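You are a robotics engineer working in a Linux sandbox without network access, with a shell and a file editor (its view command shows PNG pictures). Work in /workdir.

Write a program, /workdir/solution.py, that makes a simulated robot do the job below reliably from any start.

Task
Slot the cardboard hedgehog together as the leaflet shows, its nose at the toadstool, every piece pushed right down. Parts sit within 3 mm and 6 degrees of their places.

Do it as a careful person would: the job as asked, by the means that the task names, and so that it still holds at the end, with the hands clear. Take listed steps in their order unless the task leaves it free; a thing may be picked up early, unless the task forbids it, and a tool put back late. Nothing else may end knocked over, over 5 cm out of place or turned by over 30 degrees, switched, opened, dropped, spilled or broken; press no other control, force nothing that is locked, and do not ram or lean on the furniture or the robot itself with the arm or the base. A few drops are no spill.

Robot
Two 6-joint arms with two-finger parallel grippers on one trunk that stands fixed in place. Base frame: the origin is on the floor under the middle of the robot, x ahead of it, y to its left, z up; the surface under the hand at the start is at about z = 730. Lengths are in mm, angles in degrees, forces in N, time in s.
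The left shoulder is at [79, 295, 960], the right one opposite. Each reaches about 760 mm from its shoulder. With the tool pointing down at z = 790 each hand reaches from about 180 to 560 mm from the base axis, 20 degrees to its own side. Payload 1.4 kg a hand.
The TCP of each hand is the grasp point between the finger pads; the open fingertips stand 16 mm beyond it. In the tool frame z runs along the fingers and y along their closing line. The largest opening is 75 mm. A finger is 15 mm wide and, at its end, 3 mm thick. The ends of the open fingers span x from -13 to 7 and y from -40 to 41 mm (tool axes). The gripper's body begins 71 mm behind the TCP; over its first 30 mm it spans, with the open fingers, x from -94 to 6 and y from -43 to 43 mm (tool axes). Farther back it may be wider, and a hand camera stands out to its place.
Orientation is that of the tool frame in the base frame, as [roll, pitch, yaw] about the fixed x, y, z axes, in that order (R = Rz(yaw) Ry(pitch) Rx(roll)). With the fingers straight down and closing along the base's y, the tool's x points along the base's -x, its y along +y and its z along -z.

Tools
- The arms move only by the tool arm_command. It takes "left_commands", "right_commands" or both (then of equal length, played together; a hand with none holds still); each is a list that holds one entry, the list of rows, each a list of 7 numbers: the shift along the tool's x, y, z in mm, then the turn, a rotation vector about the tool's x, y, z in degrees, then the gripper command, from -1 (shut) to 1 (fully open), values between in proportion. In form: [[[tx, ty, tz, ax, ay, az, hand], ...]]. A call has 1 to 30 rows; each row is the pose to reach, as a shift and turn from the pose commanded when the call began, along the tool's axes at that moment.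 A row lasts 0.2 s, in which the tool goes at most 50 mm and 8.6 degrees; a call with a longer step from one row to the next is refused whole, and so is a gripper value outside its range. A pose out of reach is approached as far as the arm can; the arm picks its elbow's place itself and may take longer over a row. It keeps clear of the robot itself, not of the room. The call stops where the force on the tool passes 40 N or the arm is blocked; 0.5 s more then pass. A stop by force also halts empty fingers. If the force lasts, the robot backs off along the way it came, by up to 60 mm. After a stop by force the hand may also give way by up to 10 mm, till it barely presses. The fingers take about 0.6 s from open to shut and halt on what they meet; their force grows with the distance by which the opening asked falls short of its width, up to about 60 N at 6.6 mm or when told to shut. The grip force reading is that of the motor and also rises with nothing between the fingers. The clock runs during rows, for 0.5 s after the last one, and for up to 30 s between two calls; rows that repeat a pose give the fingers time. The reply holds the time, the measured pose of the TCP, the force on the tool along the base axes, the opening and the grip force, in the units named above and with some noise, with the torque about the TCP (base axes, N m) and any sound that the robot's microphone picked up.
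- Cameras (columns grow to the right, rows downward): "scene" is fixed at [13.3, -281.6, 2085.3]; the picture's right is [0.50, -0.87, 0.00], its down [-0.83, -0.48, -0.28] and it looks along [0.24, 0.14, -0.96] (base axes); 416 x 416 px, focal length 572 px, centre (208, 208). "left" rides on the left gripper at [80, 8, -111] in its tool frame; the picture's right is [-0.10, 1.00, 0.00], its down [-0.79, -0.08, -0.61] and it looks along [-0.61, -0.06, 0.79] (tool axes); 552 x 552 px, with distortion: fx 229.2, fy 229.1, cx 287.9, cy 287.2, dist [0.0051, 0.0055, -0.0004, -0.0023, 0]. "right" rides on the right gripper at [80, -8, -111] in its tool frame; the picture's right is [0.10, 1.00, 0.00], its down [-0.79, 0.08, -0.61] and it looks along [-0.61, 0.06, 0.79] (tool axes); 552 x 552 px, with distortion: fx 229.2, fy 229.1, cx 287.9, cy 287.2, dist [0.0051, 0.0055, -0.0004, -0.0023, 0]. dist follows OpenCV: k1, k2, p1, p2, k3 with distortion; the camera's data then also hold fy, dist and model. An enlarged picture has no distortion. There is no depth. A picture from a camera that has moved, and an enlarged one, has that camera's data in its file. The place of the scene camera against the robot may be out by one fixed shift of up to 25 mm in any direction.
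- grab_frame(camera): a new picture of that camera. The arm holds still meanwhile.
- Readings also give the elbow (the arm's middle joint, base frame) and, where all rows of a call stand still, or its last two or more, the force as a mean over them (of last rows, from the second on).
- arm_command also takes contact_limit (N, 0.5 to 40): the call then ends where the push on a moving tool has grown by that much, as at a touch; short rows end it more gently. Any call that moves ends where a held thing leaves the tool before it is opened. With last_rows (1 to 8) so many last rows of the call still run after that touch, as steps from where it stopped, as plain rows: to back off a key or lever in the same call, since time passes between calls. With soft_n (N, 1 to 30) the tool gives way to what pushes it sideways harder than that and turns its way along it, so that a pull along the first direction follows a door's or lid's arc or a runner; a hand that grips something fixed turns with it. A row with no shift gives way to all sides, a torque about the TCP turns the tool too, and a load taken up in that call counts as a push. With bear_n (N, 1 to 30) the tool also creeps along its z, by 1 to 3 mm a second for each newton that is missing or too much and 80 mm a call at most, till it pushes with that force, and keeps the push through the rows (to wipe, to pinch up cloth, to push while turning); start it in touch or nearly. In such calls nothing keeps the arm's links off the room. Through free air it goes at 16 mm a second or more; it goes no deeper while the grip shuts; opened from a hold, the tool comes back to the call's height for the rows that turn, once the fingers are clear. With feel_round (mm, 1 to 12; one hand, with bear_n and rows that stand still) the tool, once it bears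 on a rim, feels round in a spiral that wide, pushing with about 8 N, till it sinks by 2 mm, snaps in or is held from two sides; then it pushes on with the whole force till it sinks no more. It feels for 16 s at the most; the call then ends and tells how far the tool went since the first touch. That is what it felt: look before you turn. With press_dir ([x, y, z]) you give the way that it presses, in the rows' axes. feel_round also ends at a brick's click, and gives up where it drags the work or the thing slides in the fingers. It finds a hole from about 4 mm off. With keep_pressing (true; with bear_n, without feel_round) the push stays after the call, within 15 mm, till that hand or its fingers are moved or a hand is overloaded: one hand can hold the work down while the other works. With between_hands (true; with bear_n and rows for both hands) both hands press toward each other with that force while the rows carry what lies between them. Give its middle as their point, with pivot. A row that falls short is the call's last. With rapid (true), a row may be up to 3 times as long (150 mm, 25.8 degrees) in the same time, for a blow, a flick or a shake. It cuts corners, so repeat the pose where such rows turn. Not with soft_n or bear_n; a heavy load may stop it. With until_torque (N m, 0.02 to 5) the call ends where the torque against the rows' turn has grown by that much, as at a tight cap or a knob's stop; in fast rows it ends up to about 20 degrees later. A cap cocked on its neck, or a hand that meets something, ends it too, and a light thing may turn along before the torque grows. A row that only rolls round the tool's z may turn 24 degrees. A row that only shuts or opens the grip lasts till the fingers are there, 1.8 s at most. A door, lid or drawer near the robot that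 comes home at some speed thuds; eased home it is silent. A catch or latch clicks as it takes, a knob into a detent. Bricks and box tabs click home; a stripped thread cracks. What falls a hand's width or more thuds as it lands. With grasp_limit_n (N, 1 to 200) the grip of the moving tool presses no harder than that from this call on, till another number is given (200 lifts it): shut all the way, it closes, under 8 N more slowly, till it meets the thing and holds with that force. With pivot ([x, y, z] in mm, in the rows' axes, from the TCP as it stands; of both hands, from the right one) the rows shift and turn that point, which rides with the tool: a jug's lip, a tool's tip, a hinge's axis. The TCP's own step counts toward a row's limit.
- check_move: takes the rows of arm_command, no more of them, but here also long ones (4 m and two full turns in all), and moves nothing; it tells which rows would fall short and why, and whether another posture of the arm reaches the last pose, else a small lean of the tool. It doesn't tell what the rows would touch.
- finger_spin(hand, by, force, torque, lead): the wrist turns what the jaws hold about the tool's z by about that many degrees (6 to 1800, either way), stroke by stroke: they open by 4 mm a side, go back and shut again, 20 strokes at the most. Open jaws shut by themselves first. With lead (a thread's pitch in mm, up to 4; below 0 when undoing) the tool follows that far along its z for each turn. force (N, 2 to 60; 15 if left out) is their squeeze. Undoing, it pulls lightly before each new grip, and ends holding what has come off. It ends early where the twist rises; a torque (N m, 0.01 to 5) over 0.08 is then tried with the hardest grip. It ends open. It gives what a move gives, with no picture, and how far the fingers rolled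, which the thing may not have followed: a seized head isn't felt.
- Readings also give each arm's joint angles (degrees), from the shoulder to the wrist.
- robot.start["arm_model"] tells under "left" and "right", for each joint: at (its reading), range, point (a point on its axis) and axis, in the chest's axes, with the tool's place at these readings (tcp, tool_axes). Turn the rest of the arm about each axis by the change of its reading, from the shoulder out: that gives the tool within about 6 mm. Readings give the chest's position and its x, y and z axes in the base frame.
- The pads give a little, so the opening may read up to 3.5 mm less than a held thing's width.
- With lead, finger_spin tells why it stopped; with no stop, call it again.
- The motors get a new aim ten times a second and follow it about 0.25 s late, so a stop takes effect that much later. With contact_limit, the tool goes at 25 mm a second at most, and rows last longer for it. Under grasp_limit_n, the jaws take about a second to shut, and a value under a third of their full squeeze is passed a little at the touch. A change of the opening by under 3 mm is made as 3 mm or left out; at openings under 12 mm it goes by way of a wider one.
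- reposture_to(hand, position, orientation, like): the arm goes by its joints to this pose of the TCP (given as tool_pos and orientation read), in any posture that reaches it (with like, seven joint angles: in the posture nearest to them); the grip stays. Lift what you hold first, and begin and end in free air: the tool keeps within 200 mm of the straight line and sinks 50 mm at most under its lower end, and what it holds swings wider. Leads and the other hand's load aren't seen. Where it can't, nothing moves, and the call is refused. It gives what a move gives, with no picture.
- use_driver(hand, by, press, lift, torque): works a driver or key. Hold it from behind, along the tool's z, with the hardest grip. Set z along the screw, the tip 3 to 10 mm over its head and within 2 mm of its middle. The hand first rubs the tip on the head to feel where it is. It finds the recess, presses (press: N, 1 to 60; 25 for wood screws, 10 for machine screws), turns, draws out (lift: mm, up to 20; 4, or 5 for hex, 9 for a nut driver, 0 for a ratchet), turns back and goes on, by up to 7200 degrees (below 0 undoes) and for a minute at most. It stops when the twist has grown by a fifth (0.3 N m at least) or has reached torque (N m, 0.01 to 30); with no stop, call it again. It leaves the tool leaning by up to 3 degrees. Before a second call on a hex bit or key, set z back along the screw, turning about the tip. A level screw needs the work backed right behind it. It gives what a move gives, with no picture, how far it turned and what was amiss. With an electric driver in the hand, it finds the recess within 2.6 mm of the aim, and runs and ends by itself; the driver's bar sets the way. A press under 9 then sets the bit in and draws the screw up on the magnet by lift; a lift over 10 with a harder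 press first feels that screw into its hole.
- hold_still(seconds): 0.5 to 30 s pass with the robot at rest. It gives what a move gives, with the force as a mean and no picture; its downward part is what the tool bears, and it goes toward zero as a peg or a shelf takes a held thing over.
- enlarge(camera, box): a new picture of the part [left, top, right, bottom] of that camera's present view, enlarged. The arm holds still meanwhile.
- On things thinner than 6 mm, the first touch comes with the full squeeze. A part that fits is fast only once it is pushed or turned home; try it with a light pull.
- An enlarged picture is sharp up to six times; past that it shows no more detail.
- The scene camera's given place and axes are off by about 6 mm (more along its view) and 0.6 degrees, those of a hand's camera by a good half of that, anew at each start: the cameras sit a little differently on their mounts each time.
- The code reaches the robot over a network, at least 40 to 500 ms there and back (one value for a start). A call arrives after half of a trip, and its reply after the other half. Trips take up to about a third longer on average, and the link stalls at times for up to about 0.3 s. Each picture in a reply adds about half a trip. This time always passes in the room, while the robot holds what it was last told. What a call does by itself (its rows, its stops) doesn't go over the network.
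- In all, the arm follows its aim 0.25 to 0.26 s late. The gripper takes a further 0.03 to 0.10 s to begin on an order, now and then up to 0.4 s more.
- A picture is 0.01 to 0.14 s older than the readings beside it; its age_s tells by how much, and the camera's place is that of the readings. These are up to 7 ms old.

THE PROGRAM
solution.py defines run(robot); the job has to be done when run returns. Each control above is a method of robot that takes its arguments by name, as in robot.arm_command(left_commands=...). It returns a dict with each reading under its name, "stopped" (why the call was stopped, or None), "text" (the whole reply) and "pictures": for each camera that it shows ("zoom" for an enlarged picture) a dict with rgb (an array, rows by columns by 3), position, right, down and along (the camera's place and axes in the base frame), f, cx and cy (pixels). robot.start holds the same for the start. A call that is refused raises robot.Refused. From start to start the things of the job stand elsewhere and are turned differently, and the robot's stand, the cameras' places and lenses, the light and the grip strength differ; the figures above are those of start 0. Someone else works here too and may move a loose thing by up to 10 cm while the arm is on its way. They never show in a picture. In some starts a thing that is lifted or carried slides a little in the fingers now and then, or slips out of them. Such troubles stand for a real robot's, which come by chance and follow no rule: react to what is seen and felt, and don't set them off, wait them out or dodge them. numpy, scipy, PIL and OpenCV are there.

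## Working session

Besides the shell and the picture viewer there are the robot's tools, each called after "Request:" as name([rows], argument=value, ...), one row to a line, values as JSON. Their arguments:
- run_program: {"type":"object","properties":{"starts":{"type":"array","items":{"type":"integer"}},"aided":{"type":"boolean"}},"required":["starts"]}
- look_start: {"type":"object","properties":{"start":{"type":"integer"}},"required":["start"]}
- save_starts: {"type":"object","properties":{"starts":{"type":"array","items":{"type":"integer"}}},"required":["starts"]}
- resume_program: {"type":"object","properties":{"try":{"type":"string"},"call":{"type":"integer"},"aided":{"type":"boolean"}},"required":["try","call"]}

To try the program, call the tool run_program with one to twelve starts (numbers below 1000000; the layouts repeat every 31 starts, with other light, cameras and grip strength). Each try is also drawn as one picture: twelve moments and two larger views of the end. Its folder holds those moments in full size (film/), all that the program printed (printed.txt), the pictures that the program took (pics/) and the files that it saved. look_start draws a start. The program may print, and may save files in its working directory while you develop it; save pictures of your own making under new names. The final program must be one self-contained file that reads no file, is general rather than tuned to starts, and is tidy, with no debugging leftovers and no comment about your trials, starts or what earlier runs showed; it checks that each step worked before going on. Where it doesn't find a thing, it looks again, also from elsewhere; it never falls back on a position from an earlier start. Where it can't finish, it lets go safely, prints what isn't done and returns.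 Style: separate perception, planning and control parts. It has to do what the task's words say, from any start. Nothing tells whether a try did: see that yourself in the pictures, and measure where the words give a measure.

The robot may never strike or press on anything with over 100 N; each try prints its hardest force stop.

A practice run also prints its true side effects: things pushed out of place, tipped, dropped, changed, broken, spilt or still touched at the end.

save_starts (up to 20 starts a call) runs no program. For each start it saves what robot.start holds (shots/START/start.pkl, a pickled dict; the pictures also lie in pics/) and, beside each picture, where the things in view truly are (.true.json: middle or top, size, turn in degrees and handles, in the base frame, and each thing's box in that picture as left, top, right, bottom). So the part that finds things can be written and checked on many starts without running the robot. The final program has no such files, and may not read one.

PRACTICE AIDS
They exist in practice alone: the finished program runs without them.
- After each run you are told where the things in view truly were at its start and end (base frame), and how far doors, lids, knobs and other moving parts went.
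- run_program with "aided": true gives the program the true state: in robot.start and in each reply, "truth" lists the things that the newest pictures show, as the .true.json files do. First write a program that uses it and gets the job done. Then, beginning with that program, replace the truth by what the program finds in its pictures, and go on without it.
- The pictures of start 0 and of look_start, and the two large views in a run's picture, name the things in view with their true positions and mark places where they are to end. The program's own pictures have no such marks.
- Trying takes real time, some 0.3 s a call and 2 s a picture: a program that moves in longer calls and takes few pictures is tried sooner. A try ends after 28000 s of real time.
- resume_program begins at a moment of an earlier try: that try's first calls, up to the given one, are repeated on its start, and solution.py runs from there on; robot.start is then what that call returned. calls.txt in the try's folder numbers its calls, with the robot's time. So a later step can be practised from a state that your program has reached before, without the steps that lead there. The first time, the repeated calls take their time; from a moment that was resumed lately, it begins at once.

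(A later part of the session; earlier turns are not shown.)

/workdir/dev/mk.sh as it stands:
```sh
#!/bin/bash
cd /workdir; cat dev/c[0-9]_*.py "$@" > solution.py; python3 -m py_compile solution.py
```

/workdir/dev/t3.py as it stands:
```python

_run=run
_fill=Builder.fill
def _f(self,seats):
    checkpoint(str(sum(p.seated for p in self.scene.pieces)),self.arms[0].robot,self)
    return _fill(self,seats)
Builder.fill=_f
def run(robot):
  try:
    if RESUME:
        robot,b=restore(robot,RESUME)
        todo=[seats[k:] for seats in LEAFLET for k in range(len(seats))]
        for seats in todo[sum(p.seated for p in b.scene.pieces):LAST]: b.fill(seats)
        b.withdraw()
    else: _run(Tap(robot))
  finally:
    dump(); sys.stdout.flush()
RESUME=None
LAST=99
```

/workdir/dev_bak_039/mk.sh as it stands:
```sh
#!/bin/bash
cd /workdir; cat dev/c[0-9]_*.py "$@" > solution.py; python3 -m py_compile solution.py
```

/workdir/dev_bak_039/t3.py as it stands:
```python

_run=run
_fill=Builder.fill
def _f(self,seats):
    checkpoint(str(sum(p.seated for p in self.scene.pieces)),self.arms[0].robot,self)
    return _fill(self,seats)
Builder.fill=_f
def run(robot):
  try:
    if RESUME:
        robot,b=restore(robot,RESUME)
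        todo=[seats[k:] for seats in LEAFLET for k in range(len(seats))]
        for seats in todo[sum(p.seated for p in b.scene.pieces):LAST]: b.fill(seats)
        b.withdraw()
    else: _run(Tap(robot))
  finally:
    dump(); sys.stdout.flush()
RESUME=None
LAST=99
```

Request:
run_program(starts=[404751,30497,299966,59829,425253,172937,745738,239536,109748,656850,617172,660180])

```text
start 404751: the program ran to its end; ended at 933 s after 596 calls; force stops 0; side effects: none; picture: runs/041_start404751/film.png
truly, at the start (base frame, mm): leg arch middle [450.0, 210.0, 778.0], turned -90.0 degrees; leg arch middle [450.0, -410.0, 778.0], turned -90.0 degrees; hedgehog flank middle [300.0, -93.0, 773.0], turned -90.0 degrees; hedgehog flank middle [245.0, -93.0, 773.0], turned -90.0 degrees; yellow spiny rib middle [450.0, 120.0, 777.0], turned -90.0 degrees; orange spiny rib middle [450.0, 75.0, 781.0], turned -90.0 degrees; red spiny rib middle [285.0, 165.0, 785.0], turned -90.0 degrees; brown spiny rib middle [285.0, 75.0, 788.0], turned -90.0 degrees; brown spiny rib middle [285.0, -365.0, 788.0], turned -90.0 degrees; red spiny rib middle [285.0, -275.0, 785.0], turned -90.0 degrees; orange spiny rib middle [450.0, -320.0, 781.0], turned -90.0 degrees; yellow spiny rib middle [285.0, -320.0, 777.0], turned -90.0 degrees; ear piece middle [450.0, 165.0, 775.0], turned -90.0 degrees; nose piece middle [450.0, -275.0, 767.0], turned -90.0 degrees; card apple middle [285.0, -410.0, 783.0], turned 0.0 degrees; card toadstool middle [285.0, 210.0, 776.0], turned 0.0 degrees
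truly, at the end (base frame, mm): leg arch middle [424.0, -54.0, 785.0], turned -90.0 degrees; leg arch middle [424.0, -169.0, 785.0], turned -90.0 degrees; hedgehog flank middle [413.0, -93.0, 813.0], turned -90.0 degrees; hedgehog flank middle [435.0, -93.0, 813.0], turned -90.0 degrees; yellow spiny rib middle [425.0, -42.0, 832.0], turned -90.0 degrees; orange spiny rib middle [424.0, -65.0, 836.0], turned -90.0 degrees; red spiny rib middle [424.0, -157.0, 840.0], turned -90.0 degrees; brown spiny rib middle [424.0, -111.0, 844.0], turned -90.0 degrees; brown spiny rib middle [424.0, -134.0, 844.0], turned -90.0 degrees; red spiny rib middle [424.0, -89.0, 840.0], turned -90.0 degrees; orange spiny rib middle [424.0, -180.0, 836.0], turned -90.0 degrees; yellow spiny rib middle [424.0, -204.0, 832.0], turned -90.0 degrees; ear piece middle [425.0, -19.0, 833.0], turned -90.0 degrees; nose piece middle [425.0, 24.0, 814.0], turned -90.0 degrees; card apple middle [424.0, -123.0, 885.0], turned -89.0 degrees; card toadstool middle [378.0, 12.0, 783.0], turned -90.0 degrees
The hedgehog is complete.

start 30497: the program ran to its end; ended at 931 s after 530 calls; force stops 0; side effects: hog nose is still touched; picture: runs/041_start30497/film.png
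truly, at the start (base frame, mm): leg arch middle [550.0, 310.0, 778.0], turned -90.0 degrees; leg arch middle [550.0, -310.0, 778.0], turned -90.0 degrees; hedgehog flank middle [400.0, 7.0, 773.0], turned -90.0 degrees; hedgehog flank middle [345.0, 7.0, 773.0], turned -90.0 degrees; yellow spiny rib middle [550.0, 220.0, 777.0], turned -90.0 degrees; orange spiny rib middle [550.0, 175.0, 781.0], turned -90.0 degrees; red spiny rib middle [385.0, 265.0, 785.0], turned -90.0 degrees; brown spiny rib middle [385.0, 175.0, 788.0], turned -90.0 degrees; brown spiny rib middle [385.0, -265.0, 788.0], turned -90.0 degrees; red spiny rib middle [385.0, -175.0, 785.0], turned -90.0 degrees; orange spiny rib middle [550.0, -220.0, 781.0], turned -90.0 degrees; yellow spiny rib middle [385.0, -220.0, 777.0], turned -90.0 degrees; ear piece middle [550.0, 265.0, 775.0], turned -90.0 degrees; nose piece middle [550.0, -175.0, 767.0], turned -90.0 degrees; card apple middle [385.0, -310.0, 783.0], turned 0.0 degrees; card toadstool middle [385.0, 310.0, 776.0], turned 0.0 degrees
truly, at the end (base frame, mm): leg arch middle [524.0, 46.0, 785.0], turned -90.0 degrees; leg arch middle [524.0, -69.0, 785.0], turned -90.0 degrees; hedgehog flank middle [513.0, 7.0, 813.0], turned -90.0 degrees; hedgehog flank middle [535.0, 7.0, 813.0], turned -90.0 degrees; yellow spiny rib middle [524.0, 58.0, 832.0], turned -90.0 degrees; orange spiny rib middle [524.0, 35.0, 836.0], turned -90.0 degrees; red spiny rib middle [524.0, 12.0, 840.0], turned -90.0 degrees; brown spiny rib middle [524.0, -11.0, 844.0], turned -90.0 degrees; brown spiny rib middle [524.0, -34.0, 844.0], turned -90.0 degrees; red spiny rib middle [524.0, -57.0, 840.0], turned -90.0 degrees; orange spiny rib middle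 [524.0, -80.0, 836.0], turned -90.0 degrees; yellow spiny rib middle [524.0, -103.0, 832.0], turned -90.0 degrees; ear piece middle [550.0, 265.0, 775.0], turned -90.0 degrees; nose piece middle [347.0, -273.0, 957.0], turned -91.0 degrees; card apple middle [385.0, -310.0, 783.0], turned 0.0 degrees; card toadstool middle [385.0, 310.0, 776.0], turned 0.0 degrees
Trying again, because the right arm finds no free way.
Trying again, because the right arm finds no free way.
Stopped, because the nose can't be put back.
Not fitted: nose, ears, toadstool, apple

start 299966: the program ran to its end; ended at 951 s after 575 calls; force stops 0; side effects: none; picture: runs/041_start299966/film.png
truly, at the start (base frame, mm): leg arch middle [500.0, 310.0, 778.0], turned -90.0 degrees; leg arch middle [500.0, -310.0, 778.0], turned -90.0 degrees; hedgehog flank middle [350.0, 7.0, 773.0], turned -90.0 degrees; hedgehog flank middle [295.0, 7.0, 773.0], turned -90.0 degrees; yellow spiny rib middle [500.0, 220.0, 777.0], turned -90.0 degrees; orange spiny rib middle [500.0, 175.0, 781.0], turned -90.0 degrees; red spiny rib middle [335.0, 265.0, 785.0], turned -90.0 degrees; brown spiny rib middle [335.0, 175.0, 788.0], turned -90.0 degrees; brown spiny rib middle [335.0, -265.0, 788.0], turned -90.0 degrees; red spiny rib middle [335.0, -175.0, 785.0], turned -90.0 degrees; orange spiny rib middle [500.0, -220.0, 781.0], turned -90.0 degrees; yellow spiny rib middle [335.0, -220.0, 777.0], turned -90.0 degrees; ear piece middle [500.0, 265.0, 775.0], turned -90.0 degrees; nose piece middle [500.0, -175.0, 767.0], turned -90.0 degrees; card apple middle [335.0, -310.0, 783.0], turned 0.0 degrees; card toadstool middle [335.0, 310.0, 776.0], turned 0.0 degrees
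truly, at the end (base frame, mm): leg arch middle [475.0, 46.0, 785.0], turned -90.0 degrees; leg arch middle [475.0, -69.0, 785.0], turned -90.0 degrees; hedgehog flank middle [463.0, 7.0, 813.0], turned -90.0 degrees; hedgehog flank middle [485.0, 7.0, 813.0], turned -90.0 degrees; yellow spiny rib middle [475.0, 58.0, 832.0], turned -90.0 degrees; orange spiny rib middle [474.0, 35.0, 836.0], turned -90.0 degrees; red spiny rib middle [474.0, 12.0, 840.0], turned -90.0 degrees; brown spiny rib middle [474.0, -11.0, 844.0], turned -90.0 degrees; brown spiny rib middle [474.0, -34.0, 844.0], turned -90.0 degrees; red spiny rib middle [474.0, -57.0, 840.0], turned -90.0 degrees; orange spiny rib middle [474.0, -80.0, 836.0], turned -90.0 degrees; yellow spiny rib middle [474.0, -103.0, 832.0], turned -90.0 degrees; ear piece middle [474.0, 81.0, 833.0], turned -90.0 degrees; nose piece middle [475.0, 124.0, 814.0], turned -90.0 degrees; card apple middle [474.0, -22.0, 885.0], turned 90.0 degrees; card toadstool middle [429.0, 112.0, 783.0], turned -91.0 degrees
The hedgehog is complete.

start 59829: the program ran to its end; ended at 776 s after 595 calls; force stops 0; side effects: none; picture: runs/041_start59829/film.png
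truly, at the start (base frame, mm): leg arch middle [450.0, 360.0, 778.0], turned -90.0 degrees; leg arch middle [450.0, -260.0, 778.0], turned -90.0 degrees; hedgehog flank middle [300.0, 57.0, 773.0], turned -90.0 degrees; hedgehog flank middle [245.0, 57.0, 773.0], turned -90.0 degrees; yellow spiny rib middle [450.0, 270.0, 777.0], turned -90.0 degrees; orange spiny rib middle [450.0, 225.0, 781.0], turned -90.0 degrees; red spiny rib middle [285.0, 315.0, 785.0], turned -90.0 degrees; brown spiny rib middle [285.0, 225.0, 788.0], turned -90.0 degrees; brown spiny rib middle [285.0, -215.0, 788.0], turned -90.0 degrees; red spiny rib middle [285.0, -125.0, 785.0], turned -90.0 degrees; orange spiny rib middle [450.0, -170.0, 781.0], turned -90.0 degrees; yellow spiny rib middle [285.0, -170.0, 777.0], turned -90.0 degrees; ear piece middle [450.0, 315.0, 775.0], turned -90.0 degrees; nose piece middle [450.0, -125.0, 767.0], turned -90.0 degrees; card apple middle [285.0, -260.0, 783.0], turned 0.0 degrees; card toadstool middle [285.0, 360.0, 776.0], turned 0.0 degrees
truly, at the end (base frame, mm): leg arch middle [424.0, 96.0, 785.0], turned -90.0 degrees; leg arch middle [424.0, -19.0, 785.0], turned -90.0 degrees; hedgehog flank middle [435.0, 57.0, 813.0], turned -90.0 degrees; hedgehog flank middle [413.0, 57.0, 813.0], turned -90.0 degrees; yellow spiny rib middle [424.0, 108.0, 832.0], turned -90.0 degrees; orange spiny rib middle [424.0, 85.0, 836.0], turned -90.0 degrees; red spiny rib middle [424.0, 62.0, 840.0], turned -90.0 degrees; brown spiny rib middle [424.0, 39.0, 844.0], turned -89.0 degrees; brown spiny rib middle [424.0, 16.0, 844.0], turned -90.0 degrees; red spiny rib middle [424.0, -7.0, 840.0], turned -90.0 degrees; orange spiny rib middle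 [424.0, -30.0, 836.0], turned -90.0 degrees; yellow spiny rib middle [424.0, -53.0, 832.0], turned -90.0 degrees; ear piece middle [424.0, 131.0, 833.0], turned -90.0 degrees; nose piece middle [424.0, 174.0, 814.0], turned -89.0 degrees; card apple middle [425.0, 27.0, 885.0], turned 90.0 degrees; card toadstool middle [378.0, 162.0, 783.0], turned 90.0 degrees
The hedgehog is complete.

start 425253: the program ran to its end; ended at 770 s after 584 calls; force stops 0; side effects: none; picture: runs/041_start425253/film.png
truly, at the start (base frame, mm): leg arch middle [500.0, 260.0, 778.0], turned -90.0 degrees; leg arch middle [500.0, -360.0, 778.0], turned -90.0 degrees; hedgehog flank middle [350.0, -43.0, 773.0], turned -90.0 degrees; hedgehog flank middle [295.0, -43.0, 773.0], turned -90.0 degrees; yellow spiny rib middle [500.0, 170.0, 777.0], turned -90.0 degrees; orange spiny rib middle [500.0, 125.0, 781.0], turned -90.0 degrees; red spiny rib middle [335.0, 215.0, 785.0], turned -90.0 degrees; brown spiny rib middle [335.0, 125.0, 788.0], turned -90.0 degrees; brown spiny rib middle [335.0, -315.0, 788.0], turned -90.0 degrees; red spiny rib middle [335.0, -225.0, 785.0], turned -90.0 degrees; orange spiny rib middle [500.0, -270.0, 781.0], turned -90.0 degrees; yellow spiny rib middle [335.0, -270.0, 777.0], turned -90.0 degrees; ear piece middle [500.0, 215.0, 775.0], turned -90.0 degrees; nose piece middle [500.0, -225.0, 767.0], turned -90.0 degrees; card apple middle [335.0, -360.0, 783.0], turned 0.0 degrees; card toadstool middle [335.0, 260.0, 776.0], turned 0.0 degrees
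truly, at the end (base frame, mm): leg arch middle [475.0, -3.0, 785.0], turned -90.0 degrees; leg arch middle [475.0, -118.0, 785.0], turned -90.0 degrees; hedgehog flank middle [464.0, -42.0, 813.0], turned -90.0 degrees; hedgehog flank middle [486.0, -42.0, 813.0], turned -90.0 degrees; yellow spiny rib middle [475.0, 8.0, 832.0], turned -90.0 degrees; orange spiny rib middle [475.0, -15.0, 836.0], turned -90.0 degrees; red spiny rib middle [475.0, -38.0, 840.0], turned -90.0 degrees; brown spiny rib middle [474.0, -61.0, 844.0], turned -90.0 degrees; brown spiny rib middle [475.0, -84.0, 844.0], turned -90.0 degrees; red spiny rib middle [475.0, -107.0, 840.0], turned -90.0 degrees; orange spiny rib middle [475.0, -130.0, 836.0], turned -90.0 degrees; yellow spiny rib middle [475.0, -153.0, 832.0], turned -90.0 degrees; ear piece middle [474.0, 31.0, 833.0], turned -90.0 degrees; nose piece middle [474.0, 75.0, 814.0], turned -89.0 degrees; card apple middle [474.0, -72.0, 885.0], turned 90.0 degrees; card toadstool middle [428.0, 63.0, 783.0], turned -90.0 degrees
The hedgehog is complete.

start 172937: the program ran to its end; ended at 943 s after 642 calls; force stops 0; side effects: none; picture: runs/041_start172937/film.png
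truly, at the start (base frame, mm): leg arch middle [550.0, 310.0, 778.0], turned -90.0 degrees; leg arch middle [550.0, -310.0, 778.0], turned -90.0 degrees; hedgehog flank middle [400.0, 7.0, 773.0], turned -90.0 degrees; hedgehog flank middle [345.0, 7.0, 773.0], turned -90.0 degrees; yellow spiny rib middle [550.0, 220.0, 777.0], turned -90.0 degrees; orange spiny rib middle [550.0, 175.0, 781.0], turned -90.0 degrees; red spiny rib middle [385.0, 265.0, 785.0], turned -90.0 degrees; brown spiny rib middle [385.0, 175.0, 788.0], turned -90.0 degrees; brown spiny rib middle [385.0, -265.0, 788.0], turned -90.0 degrees; red spiny rib middle [385.0, -175.0, 785.0], turned -90.0 degrees; orange spiny rib middle [550.0, -220.0, 781.0], turned -90.0 degrees; yellow spiny rib middle [385.0, -220.0, 777.0], turned -90.0 degrees; ear piece middle [550.0, 265.0, 775.0], turned -90.0 degrees; nose piece middle [550.0, -175.0, 767.0], turned -90.0 degrees; card apple middle [385.0, -310.0, 783.0], turned 0.0 degrees; card toadstool middle [385.0, 310.0, 776.0], turned 0.0 degrees
truly, at the end (base frame, mm): leg arch middle [524.0, 46.0, 785.0], turned -90.0 degrees; leg arch middle [524.0, -69.0, 785.0], turned -90.0 degrees; hedgehog flank middle [513.0, 7.0, 813.0], turned -90.0 degrees; hedgehog flank middle [535.0, 7.0, 813.0], turned -90.0 degrees; yellow spiny rib middle [524.0, 58.0, 832.0], turned -90.0 degrees; orange spiny rib middle [524.0, 35.0, 836.0], turned -90.0 degrees; red spiny rib middle [524.0, 12.0, 840.0], turned -90.0 degrees; brown spiny rib middle [524.0, -11.0, 844.0], turned -90.0 degrees; brown spiny rib middle [524.0, -34.0, 844.0], turned -90.0 degrees; red spiny rib middle [524.0, -57.0, 840.0], turned -90.0 degrees; orange spiny rib middle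 [524.0, -80.0, 836.0], turned -90.0 degrees; yellow spiny rib middle [524.0, -103.0, 832.0], turned -90.0 degrees; ear piece middle [524.0, 81.0, 833.0], turned -90.0 degrees; nose piece middle [524.0, 124.0, 814.0], turned -90.0 degrees; card apple middle [524.0, -23.0, 885.0], turned 90.0 degrees; card toadstool middle [477.0, 112.0, 783.0], turned -90.0 degrees
The hedgehog is complete.

start 745738: the program ran to its end; ended at 733 s after 558 calls; force stops 0; side effects: none; picture: runs/041_start745738/film.png
truly, at the start (base frame, mm): leg arch middle [550.0, 210.0, 778.0], turned -90.0 degrees; leg arch middle [550.0, -410.0, 778.0], turned -90.0 degrees; hedgehog flank middle [400.0, -93.0, 773.0], turned -90.0 degrees; hedgehog flank middle [345.0, -93.0, 773.0], turned -90.0 degrees; yellow spiny rib middle [550.0, 120.0, 777.0], turned -90.0 degrees; orange spiny rib middle [550.0, 75.0, 781.0], turned -90.0 degrees; red spiny rib middle [385.0, 165.0, 785.0], turned -90.0 degrees; brown spiny rib middle [385.0, 75.0, 788.0], turned -90.0 degrees; brown spiny rib middle [385.0, -365.0, 788.0], turned -90.0 degrees; red spiny rib middle [385.0, -275.0, 785.0], turned -90.0 degrees; orange spiny rib middle [550.0, -320.0, 781.0], turned -90.0 degrees; yellow spiny rib middle [385.0, -320.0, 777.0], turned -90.0 degrees; ear piece middle [550.0, 165.0, 775.0], turned -90.0 degrees; nose piece middle [550.0, -275.0, 767.0], turned -90.0 degrees; card apple middle [385.0, -410.0, 783.0], turned 0.0 degrees; card toadstool middle [385.0, 210.0, 776.0], turned 0.0 degrees
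truly, at the end (base frame, mm): leg arch middle [524.0, -53.0, 785.0], turned -90.0 degrees; leg arch middle [524.0, -168.0, 785.0], turned -90.0 degrees; hedgehog flank middle [513.0, -92.0, 813.0], turned -90.0 degrees; hedgehog flank middle [535.0, -92.0, 813.0], turned -90.0 degrees; yellow spiny rib middle [524.0, -42.0, 832.0], turned -90.0 degrees; orange spiny rib middle [524.0, -65.0, 836.0], turned -90.0 degrees; red spiny rib middle [524.0, -88.0, 840.0], turned -90.0 degrees; brown spiny rib middle [524.0, -111.0, 844.0], turned -90.0 degrees; brown spiny rib middle [524.0, -134.0, 844.0], turned -90.0 degrees; red spiny rib middle [524.0, -156.0, 840.0], turned -90.0 degrees; orange spiny rib middle [524.0, -180.0, 836.0], turned -90.0 degrees; yellow spiny rib middle [524.0, -202.0, 832.0], turned -90.0 degrees; ear piece middle [524.0, -19.0, 833.0], turned -90.0 degrees; nose piece middle [524.0, 25.0, 814.0], turned -90.0 degrees; card apple middle [524.0, -122.0, 885.0], turned 91.0 degrees; card toadstool middle [477.0, 13.0, 783.0], turned -90.0 degrees
The hedgehog is complete.

start 239536: the program ran to its end; ended at 789 s after 580 calls; force stops 0; side effects: none; picture: runs/041_start239536/film.png
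truly, at the start (base frame, mm): leg arch middle [450.0, 360.0, 778.0], turned -90.0 degrees; leg arch middle [450.0, -260.0, 778.0], turned -90.0 degrees; hedgehog flank middle [300.0, 57.0, 773.0], turned -90.0 degrees; hedgehog flank middle [245.0, 57.0, 773.0], turned -90.0 degrees; yellow spiny rib middle [450.0, 270.0, 777.0], turned -90.0 degrees; orange spiny rib middle [450.0, 225.0, 781.0], turned -90.0 degrees; red spiny rib middle [285.0, 315.0, 785.0], turned -90.0 degrees; brown spiny rib middle [285.0, 225.0, 788.0], turned -90.0 degrees; brown spiny rib middle [285.0, -215.0, 788.0], turned -90.0 degrees; red spiny rib middle [285.0, -125.0, 785.0], turned -90.0 degrees; orange spiny rib middle [450.0, -170.0, 781.0], turned -90.0 degrees; yellow spiny rib middle [285.0, -170.0, 777.0], turned -90.0 degrees; ear piece middle [450.0, 315.0, 775.0], turned -90.0 degrees; nose piece middle [450.0, -125.0, 767.0], turned -90.0 degrees; card apple middle [285.0, -260.0, 783.0], turned 0.0 degrees; card toadstool middle [285.0, 360.0, 776.0], turned 0.0 degrees
truly, at the end (base frame, mm): leg arch middle [424.0, 96.0, 785.0], turned -90.0 degrees; leg arch middle [425.0, -19.0, 785.0], turned -90.0 degrees; hedgehog flank middle [413.0, 57.0, 813.0], turned -90.0 degrees; hedgehog flank middle [435.0, 57.0, 813.0], turned -90.0 degrees; yellow spiny rib middle [424.0, 107.0, 832.0], turned -90.0 degrees; orange spiny rib middle [424.0, 84.0, 836.0], turned -90.0 degrees; red spiny rib middle [424.0, 61.0, 840.0], turned -90.0 degrees; brown spiny rib middle [425.0, 39.0, 844.0], turned -90.0 degrees; brown spiny rib middle [425.0, 16.0, 844.0], turned -90.0 degrees; red spiny rib middle [424.0, -8.0, 840.0], turned -90.0 degrees; orange spiny rib middle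 [424.0, -30.0, 836.0], turned -90.0 degrees; yellow spiny rib middle [424.0, -53.0, 832.0], turned -90.0 degrees; ear piece middle [424.0, 131.0, 833.0], turned -90.0 degrees; nose piece middle [424.0, 174.0, 814.0], turned -90.0 degrees; card apple middle [425.0, 27.0, 885.0], turned 90.0 degrees; card toadstool middle [378.0, 162.0, 783.0], turned 90.0 degrees
The hedgehog is complete.

start 109748: the program ran to its end; ended at 917 s after 575 calls; force stops 0; side effects: none; picture: runs/041_start109748/film.png
truly, at the start (base frame, mm): leg arch middle [500.0, 310.0, 778.0], turned -90.0 degrees; leg arch middle [500.0, -310.0, 778.0], turned -90.0 degrees; hedgehog flank middle [350.0, 7.0, 773.0], turned -90.0 degrees; hedgehog flank middle [295.0, 7.0, 773.0], turned -90.0 degrees; yellow spiny rib middle [500.0, 220.0, 777.0], turned -90.0 degrees; orange spiny rib middle [500.0, 175.0, 781.0], turned -90.0 degrees; red spiny rib middle [335.0, 265.0, 785.0], turned -90.0 degrees; brown spiny rib middle [335.0, 175.0, 788.0], turned -90.0 degrees; brown spiny rib middle [335.0, -265.0, 788.0], turned -90.0 degrees; red spiny rib middle [335.0, -175.0, 785.0], turned -90.0 degrees; orange spiny rib middle [500.0, -220.0, 781.0], turned -90.0 degrees; yellow spiny rib middle [335.0, -220.0, 777.0], turned -90.0 degrees; ear piece middle [500.0, 265.0, 775.0], turned -90.0 degrees; nose piece middle [500.0, -175.0, 767.0], turned -90.0 degrees; card apple middle [335.0, -310.0, 783.0], turned 0.0 degrees; card toadstool middle [335.0, 310.0, 776.0], turned 0.0 degrees
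truly, at the end (base frame, mm): leg arch middle [475.0, 46.0, 785.0], turned -90.0 degrees; leg arch middle [475.0, -69.0, 785.0], turned -90.0 degrees; hedgehog flank middle [464.0, 7.0, 813.0], turned -90.0 degrees; hedgehog flank middle [486.0, 7.0, 813.0], turned -90.0 degrees; yellow spiny rib middle [475.0, 58.0, 832.0], turned -90.0 degrees; orange spiny rib middle [474.0, 35.0, 836.0], turned -90.0 degrees; red spiny rib middle [474.0, 12.0, 840.0], turned -90.0 degrees; brown spiny rib middle [475.0, -11.0, 844.0], turned -90.0 degrees; brown spiny rib middle [475.0, -34.0, 844.0], turned -90.0 degrees; red spiny rib middle [474.0, -57.0, 840.0], turned -90.0 degrees; orange spiny rib middle [474.0, -80.0, 836.0], turned -90.0 degrees; yellow spiny rib middle [474.0, -104.0, 832.0], turned -90.0 degrees; ear piece middle [475.0, 81.0, 833.0], turned -90.0 degrees; nose piece middle [475.0, 124.0, 814.0], turned -90.0 degrees; card apple middle [475.0, -23.0, 885.0], turned 90.0 degrees; card toadstool middle [428.0, 112.0, 783.0], turned -90.0 degrees
The hedgehog is complete.

start 656850: the program ran to its end; ended at 1077 s after 598 calls; force stops 0; side effects: none; picture: runs/041_start656850/film.png
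truly, at the start (base frame, mm): leg arch middle [450.0, 260.0, 778.0], turned -90.0 degrees; leg arch middle [450.0, -360.0, 778.0], turned -90.0 degrees; hedgehog flank middle [300.0, -43.0, 773.0], turned -90.0 degrees; hedgehog flank middle [245.0, -43.0, 773.0], turned -90.0 degrees; yellow spiny rib middle [450.0, 170.0, 777.0], turned -90.0 degrees; orange spiny rib middle [450.0, 125.0, 781.0], turned -90.0 degrees; red spiny rib middle [285.0, 215.0, 785.0], turned -90.0 degrees; brown spiny rib middle [285.0, 125.0, 788.0], turned -90.0 degrees; brown spiny rib middle [285.0, -315.0, 788.0], turned -90.0 degrees; red spiny rib middle [285.0, -225.0, 785.0], turned -90.0 degrees; orange spiny rib middle [450.0, -270.0, 781.0], turned -90.0 degrees; yellow spiny rib middle [285.0, -270.0, 777.0], turned -90.0 degrees; ear piece middle [450.0, 215.0, 775.0], turned -90.0 degrees; nose piece middle [450.0, -225.0, 767.0], turned -90.0 degrees; card apple middle [285.0, -360.0, 783.0], turned 0.0 degrees; card toadstool middle [285.0, 260.0, 776.0], turned 0.0 degrees
truly, at the end (base frame, mm): leg arch middle [425.0, -4.0, 785.0], turned -90.0 degrees; leg arch middle [425.0, -119.0, 785.0], turned -90.0 degrees; hedgehog flank middle [414.0, -43.0, 813.0], turned -90.0 degrees; hedgehog flank middle [436.0, -43.0, 813.0], turned -90.0 degrees; yellow spiny rib middle [425.0, 7.0, 832.0], turned -90.0 degrees; orange spiny rib middle [425.0, -15.0, 836.0], turned -90.0 degrees; red spiny rib middle [425.0, -38.0, 840.0], turned -90.0 degrees; brown spiny rib middle [424.0, -61.0, 844.0], turned -90.0 degrees; brown spiny rib middle [424.0, -84.0, 844.0], turned -90.0 degrees; red spiny rib middle [424.0, -107.0, 840.0], turned -90.0 degrees; orange spiny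 rib middle [424.0, -130.0, 836.0], turned -90.0 degrees; yellow spiny rib middle [424.0, -153.0, 832.0], turned -91.0 degrees; ear piece middle [426.0, 31.0, 833.0], turned -90.0 degrees; nose piece middle [426.0, 74.0, 814.0], turned -90.0 degrees; card apple middle [424.0, -73.0, 885.0], turned 90.0 degrees; card toadstool middle [378.0, 62.0, 783.0], turned -90.0 degrees
The hedgehog is complete.

start 617172: the program ran to its end; ended at 875 s after 599 calls; force stops 0; side effects: none; picture: runs/041_start617172/film.png
truly, at the start (base frame, mm): leg arch middle [550.0, 310.0, 778.0], turned -90.0 degrees; leg arch middle [550.0, -310.0, 778.0], turned -90.0 degrees; hedgehog flank middle [400.0, 7.0, 773.0], turned -90.0 degrees; hedgehog flank middle [345.0, 7.0, 773.0], turned -90.0 degrees; yellow spiny rib middle [550.0, 220.0, 777.0], turned -90.0 degrees; orange spiny rib middle [550.0, 175.0, 781.0], turned -90.0 degrees; red spiny rib middle [385.0, 265.0, 785.0], turned -90.0 degrees; brown spiny rib middle [385.0, 175.0, 788.0], turned -90.0 degrees; brown spiny rib middle [385.0, -265.0, 788.0], turned -90.0 degrees; red spiny rib middle [385.0, -175.0, 785.0], turned -90.0 degrees; orange spiny rib middle [550.0, -220.0, 781.0], turned -90.0 degrees; yellow spiny rib middle [385.0, -220.0, 777.0], turned -90.0 degrees; ear piece middle [550.0, 265.0, 775.0], turned -90.0 degrees; nose piece middle [550.0, -175.0, 767.0], turned -90.0 degrees; card apple middle [385.0, -310.0, 783.0], turned 0.0 degrees; card toadstool middle [385.0, 310.0, 776.0], turned 0.0 degrees
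truly, at the end (base frame, mm): leg arch middle [524.0, 47.0, 785.0], turned -90.0 degrees; leg arch middle [524.0, -69.0, 785.0], turned -90.0 degrees; hedgehog flank middle [513.0, 8.0, 813.0], turned -90.0 degrees; hedgehog flank middle [535.0, 8.0, 813.0], turned -90.0 degrees; yellow spiny rib middle [523.0, 58.0, 832.0], turned -90.0 degrees; orange spiny rib middle [524.0, 35.0, 836.0], turned -90.0 degrees; red spiny rib middle [524.0, 12.0, 840.0], turned -90.0 degrees; brown spiny rib middle [524.0, -11.0, 844.0], turned -90.0 degrees; brown spiny rib middle [524.0, -34.0, 844.0], turned -90.0 degrees; red spiny rib middle [524.0, -57.0, 840.0], turned -90.0 degrees; orange spiny rib middle [524.0, -80.0, 836.0], turned -90.0 degrees; yellow spiny rib middle [524.0, -103.0, 832.0], turned -90.0 degrees; ear piece middle [524.0, 81.0, 833.0], turned -90.0 degrees; nose piece middle [523.0, 125.0, 814.0], turned -90.0 degrees; card apple middle [524.0, -22.0, 885.0], turned 90.0 degrees; card toadstool middle [478.0, 112.0, 783.0], turned -90.0 degrees
The hedgehog is complete.

start 660180: the program ran to its end; ended at 838 s after 615 calls; force stops 0; side effects: none; picture: runs/041_start660180/film.png
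truly, at the start (base frame, mm): leg arch middle [450.0, 260.0, 778.0], turned -90.0 degrees; leg arch middle [450.0, -360.0, 778.0], turned -90.0 degrees; hedgehog flank middle [300.0, -43.0, 773.0], turned -90.0 degrees; hedgehog flank middle [245.0, -43.0, 773.0], turned -90.0 degrees; yellow spiny rib middle [450.0, 170.0, 777.0], turned -90.0 degrees; orange spiny rib middle [450.0, 125.0, 781.0], turned -90.0 degrees; red spiny rib middle [285.0, 215.0, 785.0], turned -90.0 degrees; brown spiny rib middle [285.0, 125.0, 788.0], turned -90.0 degrees; brown spiny rib middle [285.0, -315.0, 788.0], turned -90.0 degrees; red spiny rib middle [285.0, -225.0, 785.0], turned -90.0 degrees; orange spiny rib middle [450.0, -270.0, 781.0], turned -90.0 degrees; yellow spiny rib middle [285.0, -270.0, 777.0], turned -90.0 degrees; ear piece middle [450.0, 215.0, 775.0], turned -90.0 degrees; nose piece middle [450.0, -225.0, 767.0], turned -90.0 degrees; card apple middle [285.0, -360.0, 783.0], turned 0.0 degrees; card toadstool middle [285.0, 260.0, 776.0], turned 0.0 degrees
truly, at the end (base frame, mm): leg arch middle [424.0, -3.0, 785.0], turned -90.0 degrees; leg arch middle [424.0, -119.0, 785.0], turned -90.0 degrees; hedgehog flank middle [413.0, -43.0, 813.0], turned -90.0 degrees; hedgehog flank middle [435.0, -42.0, 813.0], turned -90.0 degrees; yellow spiny rib middle [424.0, 8.0, 832.0], turned -89.0 degrees; orange spiny rib middle [424.0, -15.0, 836.0], turned -90.0 degrees; red spiny rib middle [424.0, -38.0, 840.0], turned -90.0 degrees; brown spiny rib middle [424.0, -61.0, 844.0], turned -90.0 degrees; brown spiny rib middle [424.0, -84.0, 844.0], turned -90.0 degrees; red spiny rib middle [424.0, -107.0, 840.0], turned -90.0 degrees; orange spiny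 rib middle [424.0, -130.0, 836.0], turned -90.0 degrees; yellow spiny rib middle [424.0, -153.0, 832.0], turned -90.0 degrees; ear piece middle [424.0, 31.0, 833.0], turned -90.0 degrees; nose piece middle [424.0, 75.0, 814.0], turned -90.0 degrees; card apple middle [424.0, -73.0, 885.0], turned 90.0 degrees; card toadstool middle [378.0, 62.0, 783.0], turned -90.0 degrees
The hedgehog is complete.
```

View /workdir/runs/041_start30497/film.png

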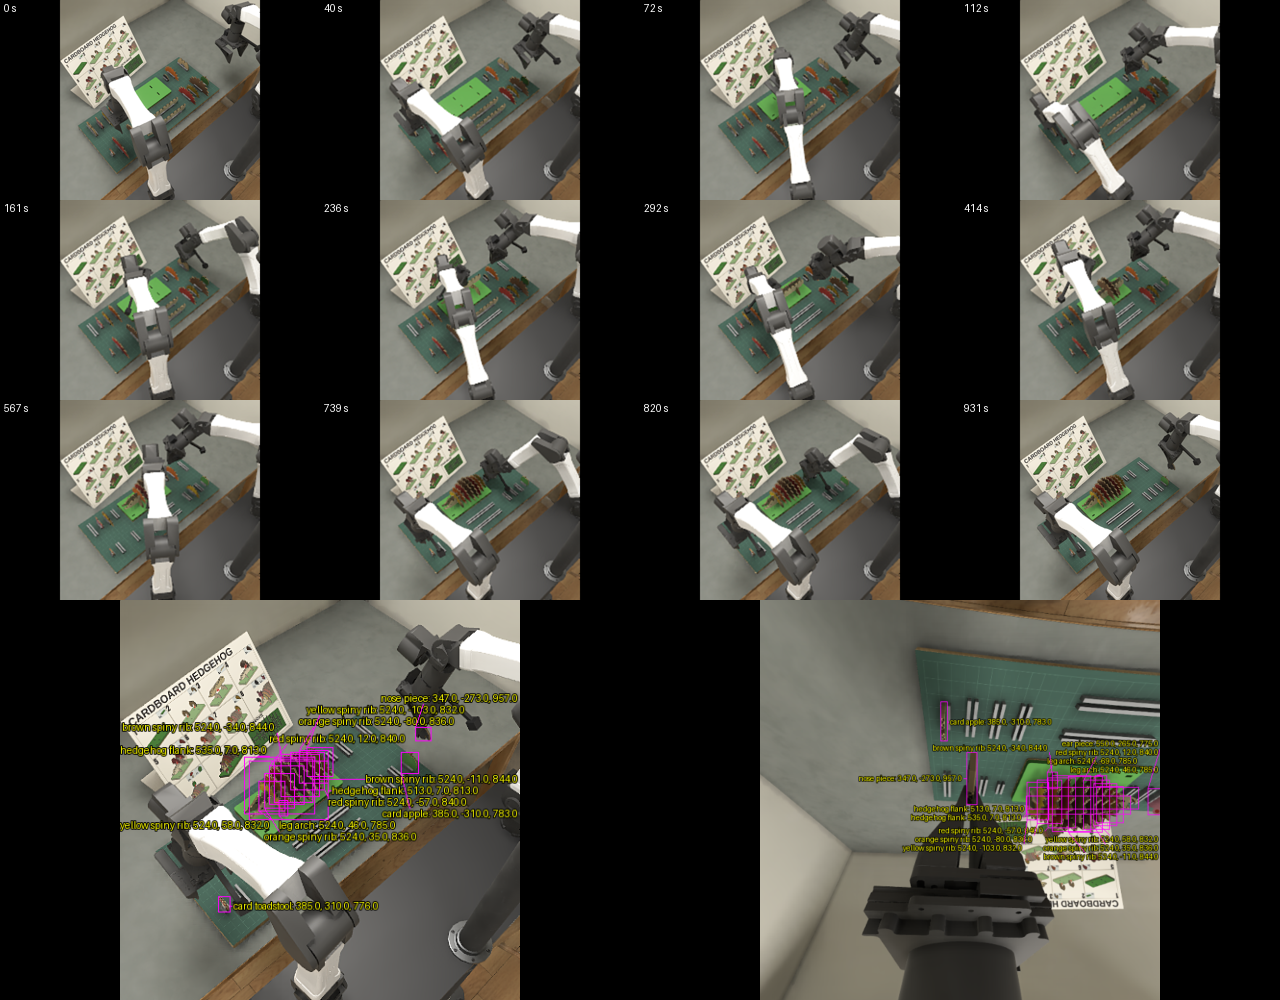

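```bash
cd /workdir; ls runs/041_start30497; tail -75 runs/041_start30497/calls.txt | cut -c1-150; dev/mk.sh dev/h.py dev/t3.py
```

```text
calls.txt
film
film.png
pics
printed.txt
solution.py
456 772.9 s arm_command
457 773.2 s grab_frame
458 776.1 s arm_command
459 776.5 s grab_frame
460 779.1 s arm_command
461 779.5 s grab_frame
462 782.0 s arm_command
463 782.4 s grab_frame
464 784.6 s arm_command
465 788.3 s arm_command
466 788.7 s grab_frame
467 791.3 s arm_command
468 791.7 s grab_frame
469 794.5 s arm_command
470 794.9 s grab_frame
471 797.5 s arm_command
472 797.9 s grab_frame
473 800.4 s arm_command
474 800.8 s grab_frame
475 803.0 s arm_command
476 816.8 s arm_command
477 817.2 s grab_frame
478 817.9 s enlarge
479 820.1 s arm_command
480 820.5 s grab_frame
481 822.4 s arm_command
482 825.4 s arm_command
483 825.8 s grab_frame
484 828.7 s arm_command
485 830.4 s arm_command
486 830.9 s grab_frame
487 833.2 s arm_command
488 833.6 s grab_frame
489 835.4 s arm_command
490 840.5 s arm_command
491 843.6 s arm_command
492 845.7 s arm_command
493 848.2 s arm_command
494 852.1 s arm_command
495 856.2 s arm_command
496 856.6 s grab_frame
497 859.4 s arm_command
498 859.8 s grab_frame
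499 862.5 s arm_command
500 862.9 s grab_frame
501 865.4 s arm_command
502 865.8 s grab_frame
503 868.4 s arm_command
504 868.8 s grab_frame
505 871.0 s arm_command
506 874.7 s arm_command
507 875.1 s grab_frame
508 877.7 s arm_command
509 878.1 s grab_frame
510 880.8 s arm_command
511 881.2 s grab_frame
512 883.8 s arm_command
513 884.1 s grab_frame
514 886.7 s arm_command
515 887.1 s grab_frame
516 889.3 s arm_command
517 903.1 s arm_command
518 903.5 s grab_frame
519 904.1 s enlarge
520 906.3 s arm_command
521 906.7 s grab_frame
522 908.7 s arm_command
523 911.6 s arm_command
524 912.0 s grab_frame
525 914.9 s arm_command
526 920.6 s arm_command
527 921.9 s arm_command
528 923.1 s arm_command
529 924.3 s arm_command
530 930.7 s arm_command
```

Request:
run_program(starts=[30497])

```text
start 30497: the program ran to its end; ended at 1035 s after 585 calls; force stops 0; side effects: none; picture: runs/042_start30497/film.png
truly, at the start (base frame, mm): leg arch middle [550.0, 310.0, 778.0], turned -90.0 degrees; leg arch middle [550.0, -310.0, 778.0], turned -90.0 degrees; hedgehog flank middle [400.0, 7.0, 773.0], turned -90.0 degrees; hedgehog flank middle [345.0, 7.0, 773.0], turned -90.0 degrees; yellow spiny rib middle [550.0, 220.0, 777.0], turned -90.0 degrees; orange spiny rib middle [550.0, 175.0, 781.0], turned -90.0 degrees; red spiny rib middle [385.0, 265.0, 785.0], turned -90.0 degrees; brown spiny rib middle [385.0, 175.0, 788.0], turned -90.0 degrees; brown spiny rib middle [385.0, -265.0, 788.0], turned -90.0 degrees; red spiny rib middle [385.0, -175.0, 785.0], turned -90.0 degrees; orange spiny rib middle [550.0, -220.0, 781.0], turned -90.0 degrees; yellow spiny rib middle [385.0, -220.0, 777.0], turned -90.0 degrees; ear piece middle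 [550.0, 265.0, 775.0], turned -90.0 degrees; nose piece middle [550.0, -175.0, 767.0], turned -90.0 degrees; card apple middle [385.0, -310.0, 783.0], turned 0.0 degrees; card toadstool middle [385.0, 310.0, 776.0], turned 0.0 degrees
truly, at the end (base frame, mm): leg arch middle [525.0, 46.0, 785.0], turned -90.0 degrees; leg arch middle [525.0, -69.0, 785.0], turned -90.0 degrees; hedgehog flank middle [514.0, 7.0, 813.0], turned -89.0 degrees; hedgehog flank middle [536.0, 7.0, 813.0], turned -89.0 degrees; yellow spiny rib middle [524.0, 57.0, 832.0], turned -89.0 degrees; orange spiny rib middle [524.0, 34.0, 836.0], turned -89.0 degrees; red spiny rib middle [525.0, 11.0, 840.0], turned -89.0 degrees; brown spiny rib middle [525.0, -11.0, 844.0], turned -90.0 degrees; brown spiny rib middle [525.0, -35.0, 844.0], turned -90.0 degrees; red spiny rib middle [525.0, -58.0, 840.0], turned -90.0 degrees; orange spiny rib middle [525.0, -80.0, 836.0], turned -90.0 degrees; yellow spiny rib middle [526.0, -104.0, 832.0], turned -90.0 degrees; ear piece middle [550.0, 265.0, 775.0], turned -90.0 degrees; nose piece middle [548.0, -175.0, 767.0], turned -90.0 degrees; card apple middle [385.0, -310.0, 783.0], turned 0.0 degrees; card toadstool middle [385.0, 310.0, 776.0], turned 0.0 degrees
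Trying again, because the right arm finds no free way.
Trying again, because the right arm finds no free way.
Trying again, because the right arm finds no free way.
Stopped, because the right arm finds no free way.
Not fitted: nose, ears, toadstool, apple
```

```bash
cd /workdir; grep -n "CK 12" runs/042_start30497/log.txt; awk '/CK 12/{f=1} f' runs/042_start30497/log.txt | grep -v -E "look|     J" | cut -c1-200 | head -60;  awk '/CK 12/{f=1} f' runs/042_start30497/log.txt | cut -c1-200 | head -24; cat dev/ck.py
```

```text
608:CK 12 call 437
CK 12 call 437
===== nose right 5.3 [-5.  0. 23.] [-0.77  0.   -0.64]
DETOUR right 14.9 [-140.  175.    0.] [-0.71  0.   -0.71]
measure nose [-0.4 -0.1  0.2 -0.   0.  -0.3] [0.87] []
took [-1.3  0.4 -0.3 -0.2  0.2 -0.2] 4.3 [-0.9, 0.3, 0.5]
MISHAP the right arm finds no free way
  at [-0.9 -0.4 31.   0.1  0.4  0.3] [0.1, -0.5, 0.8]
  glided [ 0.  -1.5 17. ] [ 0.6 -1.7 17.5 -8.   0.1 -0. ] [-1.1, -0.2, -0.1]
  at [ 0.6 -2.  17.3 -8.   0.1 -0. ] [-1.1, -0.2, -0.1]
  glided [ 0.  -1.5 13.5] [ 0.  -1.3 13.9 -7.9 -0.1 -0.1] [-0.8, 0.1, 0.4]
  steered [ 1.4  1.1  8.9 -8.3 -0.4 -0. ] [0.0, 1.2, 2.2]
  steered [ 2.7  0.9 -0.5  0.3 -0.6  0.1] [-1.2, -0.2, 3.1]
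survey 10 4 [('apple', [-140, -311, 180]), ('nose', [26, -175, -180]), ('ears', [25, 265, 180]), ('toadstool', [-140, 310, 180])]
===== nose right 5.1 [-5.  0. 23.] [-0.77  0.   -0.64]
DETOUR right 14.7 [-140.  175.    0.] [-0.71  0.   -0.71]
measure nose [ 2.8 -0.2  0.1 -0.   0.   0.4] [0.98] []
took [ 0.2  0.3 -0.5  0.   0.2  0. ] 4.3 [0.9, -0.5, 0.3]
MISHAP the right arm finds no free way
  at [ 0.6 -2.4 30.3 -0.1  0.2  0.3] [-0.7, -0.6, 0.8]
  glided [ 0.  -1.5 17. ] [-0.3 -2.4 17.7 -8.1  0.2  0.1] [-0.2, 0.0, 1.3]
  glided [ 0.  -1.5 17. ] [-0.4 -0.2 17.7 -7.8  0.2 -0.3] [-0.8, -0.1, 0.0]
  glided [ 0.  -1.5 17. ] [-0.  -1.7 17.5 -8.1 -0.   0.2] [-1.0, -0.1, 0.4]
  at [-0.3 -0.1 17.3 -8.2  0.  -0. ] [-1.0, -0.1, 0.4]
  glided [ 0.  -1.5 17. ] [ 0.2 -1.  15.7 -7.9 -0.1 -0.2] [-1.1, -1.1, 0.6]
  at [ 0.2 -0.7 15.7 -7.9 -0.1 -0.2] [-1.1, -1.1, 0.6]
  glided [ 0.  -1.5 13.5] [-1.  -1.7 14.4 -8.   0.1  0.1] [-0.1, 0.0, 0.7]
  steered [ 2.9  1.7  8.  -8.1 -0.5  0. ] [0.6, 2.1, 1.7]
  steered [ 4.   1.3 -0.7 -0.  -0.8  0.2] [0.6, -0.1, 3.5]
survey 10 4 [('apple', [-140, -311, 180]), ('nose', [26, -175, 180]), ('ears', [25, 265, 180]), ('toadstool', [-140, 310, -180])]
===== nose right 5.2 [-5.  0. 23.] [-0.77  0.   -0.64]
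DETOUR right 14.8 [-140.  175.    0.] [-0.71  0.   -0.71]
measure nose [2.7 0.1 0.1 0.  0.  0.8] [0.92] []
took [-0.  -0.2  0.4 -0.   0.2  0. ] 4.3 [-0.1, 0.0, 0.5]
MISHAP the right arm finds no free way
  at [-2.1  0.2 32.2 -0.1  0.5 -0.1] [-0.7, 0.6, 1.1]
  glided [ 0.  -1.5 17. ] [ 0.2 -1.5 17.3 -8.   0.1  0. ] [0.6, 0.2, 0.6]
  at [ 0.2 -2.2 17.2 -8.   0.1  0.1] [0.6, 0.2, 0.6]
  glided [ 0.  -1.5 13.5] [ 1.  -1.3 13.8 -8.  -0.1  0.1] [0.3, 0.3, 1.1]
  steered [ 5.1  0.9  6.4 -8.  -0.9  0.2] [0.3, 1.9, 2.0]
  steered [ 2.4  0.8 -1.4  0.  -0.5  0.1] [-0.7, -0.1, 1.9]
survey 10 4 [('apple', [-140, -311, 180]), ('nose', [26, -175, 180]), ('ears', [25, 265, 180]), ('toadstool', [-140, 310, 180])]
===== nose right 5.3 [-5.  0. 23.] [-0.77  0.   -0.64]
DETOUR right 14.8 [-140.  175.    0.] [-0.71  0.   -0.71]
measure nose [ 0.2  0.  -0.1  0.   0.  -0. ] [0.92] []
took [-0.3 -0.5  1.  -0.   0.3  0. ] 4.3 [-0.4, 0.4, 0.7]
MISHAP the right arm finds no free way
  at [-0.2 -0.5 31.2  0.   0.   0.1] [-0.3, 0.4, -0.1]
  glided [ 0.  -1.5 17. ] [-0.5 -2.1 17.9 -7.9  0.2  0. ] [0.1, 0.4, 1.3]
  at [-0.8 -1.1 17.2 -7.8  0.2 -0.2] [0.1, 0.4, 1.3]
  glided [ 0.  -1.5 13.5] [ 0.4 -1.5 13.2 -8.   0.2 -0. ] [-0.2, -0.2, 0.4]
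  steered [ 2.1  0.9  7.4 -8.3 -0.8  0.2] [-0.4, 2.2, 1.2]
  steered [ 3.5  0.4 -1.2 -0.1 -0.7  0.2] [-1.7, 0.0, 3.2]
CK 12 call 437
===== nose right 5.3 [-5.  0. 23.] [-0.77  0.   -0.64]
DETOUR right 14.9 [-140.  175.    0.] [-0.71  0.   -0.71]
     J l 18 [ -4.7  -0.1 104.8  60.   90.   -0.1] [-0.4 -0.2  0.3 -0.   0.2  0.1] [ 1. -0.  0.]
     J r 9 [ 18.3  31.8 108.4  -4.9 102.6   7.5] [-0.1  0.3  0.2 -0.2  0.1 -0.1] [ 0. -0.  1.]
right look [-0.6  0.7  1.2  0.2 -0.   0.1] doubt 4.5 2.3 31 252 1.0 0.89 [10.3  0.5 -0. ]
measure nose [-0.4 -0.1  0.2 -0.   0.  -0.3] [0.87] []
     J r 5 [ 18.1  37.  110.4 -12.  103.    7.8] [ 0.   0.6 -0.3  0.1  0.4  0.2] [0. 0. 0.]
right look [ 0.1 -0.1 -0.2 -0.1 -0.  -0. ] doubt 3.4 0.4 33 231 1.0 0.85 [10.3  0.5 -0. ]
     J r 4 [ 18.3  38.9 110.  -13.  103.4   8.1] [ 0.3  0.1 -0.1 -0.1  0.1 -0.1] [-0. -1.  1.]
     J r 8 [ 18.3  38.8 109.9 -13.2 103.1   7.9] [ 0.3  0.2 -0.   0.1  0.3  0.1] [-1.  0.  0.]
right look [-0.  -0.4 -0.1  0.  -0.  -0.1] doubt 3.1 0.7 32 226 1.0 0.83 [10.3  0.5 -0. ]
took [-1.3  0.4 -0.3 -0.2  0.2 -0.2] 4.3 [-0.9, 0.3, 0.5]
     J r 9 [ 18.3  34.  108.3  -6.6 103.    7.9] [ 0.2 -0.4  0.1 -0.1  0.3  0. ] [ 2.  0. -1.]
MISHAP the right arm finds no free way
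     J r 3 [ 18.3  34.4 109.1  -8.5 102.8   7. ] [ 0.2  0.4 -0.   0.3  0.2  0.1] [ 0. -0.  1.]
right look [-0.3  0.2  0.3 -0.   0.1 -0. ] doubt 3.3 0.5 35 233 1.0 0.84 [10.4  0.5 -0. ]
  at [-0.9 -0.4 31.   0.1  0.4  0.3] [0.1, -0.5, 0.8]
     J r 6 [ 15.1  35.3 112.3 -14.   95.3  10.6] [-0.2  0.4 -0.2  0.2 -0.2  0.2] [-1. -0. -0.]
  glided [ 0.  -1.5 17. ] [ 0.6 -1.7 17.5 -8.   0.1 -0. ] [-1.1, -0.2, -0.1]
right look [ 0.   0.2 -0.3  0.  -0.   0. ] doubt 3.9 0.4 41 222 1.0 0.78 [10.3  0.5 -0. ]
  at [ 0.6 -2.  17.3 -8.   0.1 -0. ] [-1.1, -0.2, -0.1]
     J r 3 [ 15.1  36.  112.  -14.1  95.3  10.6] [-0.2  0.4 -0.1 -0.2 -0.3 -0. ] [-1.  0.  0.]
  glided [ 0.  -1.5 13.5] [ 0.  -1.3 13.9 -7.9 -0.1 -0.1] [-0.8, 0.1, 0.4]
from util import *
import _core
class Tap:
    def __setstate__(s,d): s.__dict__.update(d)
def loadck(path):
    class U(pickle.Unpickler):
        def persistent_load(self,p): return (Tap if p[1]=='Tap' else getattr(_core,p[1])) if p[0]=='cls' else SHAPES[p[1]]
    return U(open(path,'rb')).load()[1]
def lastck(run): return loadck(max(glob.glob(run+'/ck_*.pkl'),key=lambda f:int(f.split('_')[-1][:-4])))
def allsightings(run):
    out={0:{},1:{}}
    for f in glob.glob(run+'/ck_*.pkl'):
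        b=loadck(f)
        for k,a in enumerate(b.arms):
            for q,c in a.calibration.sightings: out[k][tuple(np.round(q/4).astype(int))]=(q,c)
    return b,[list(o.values()) for o in out.values()]
```

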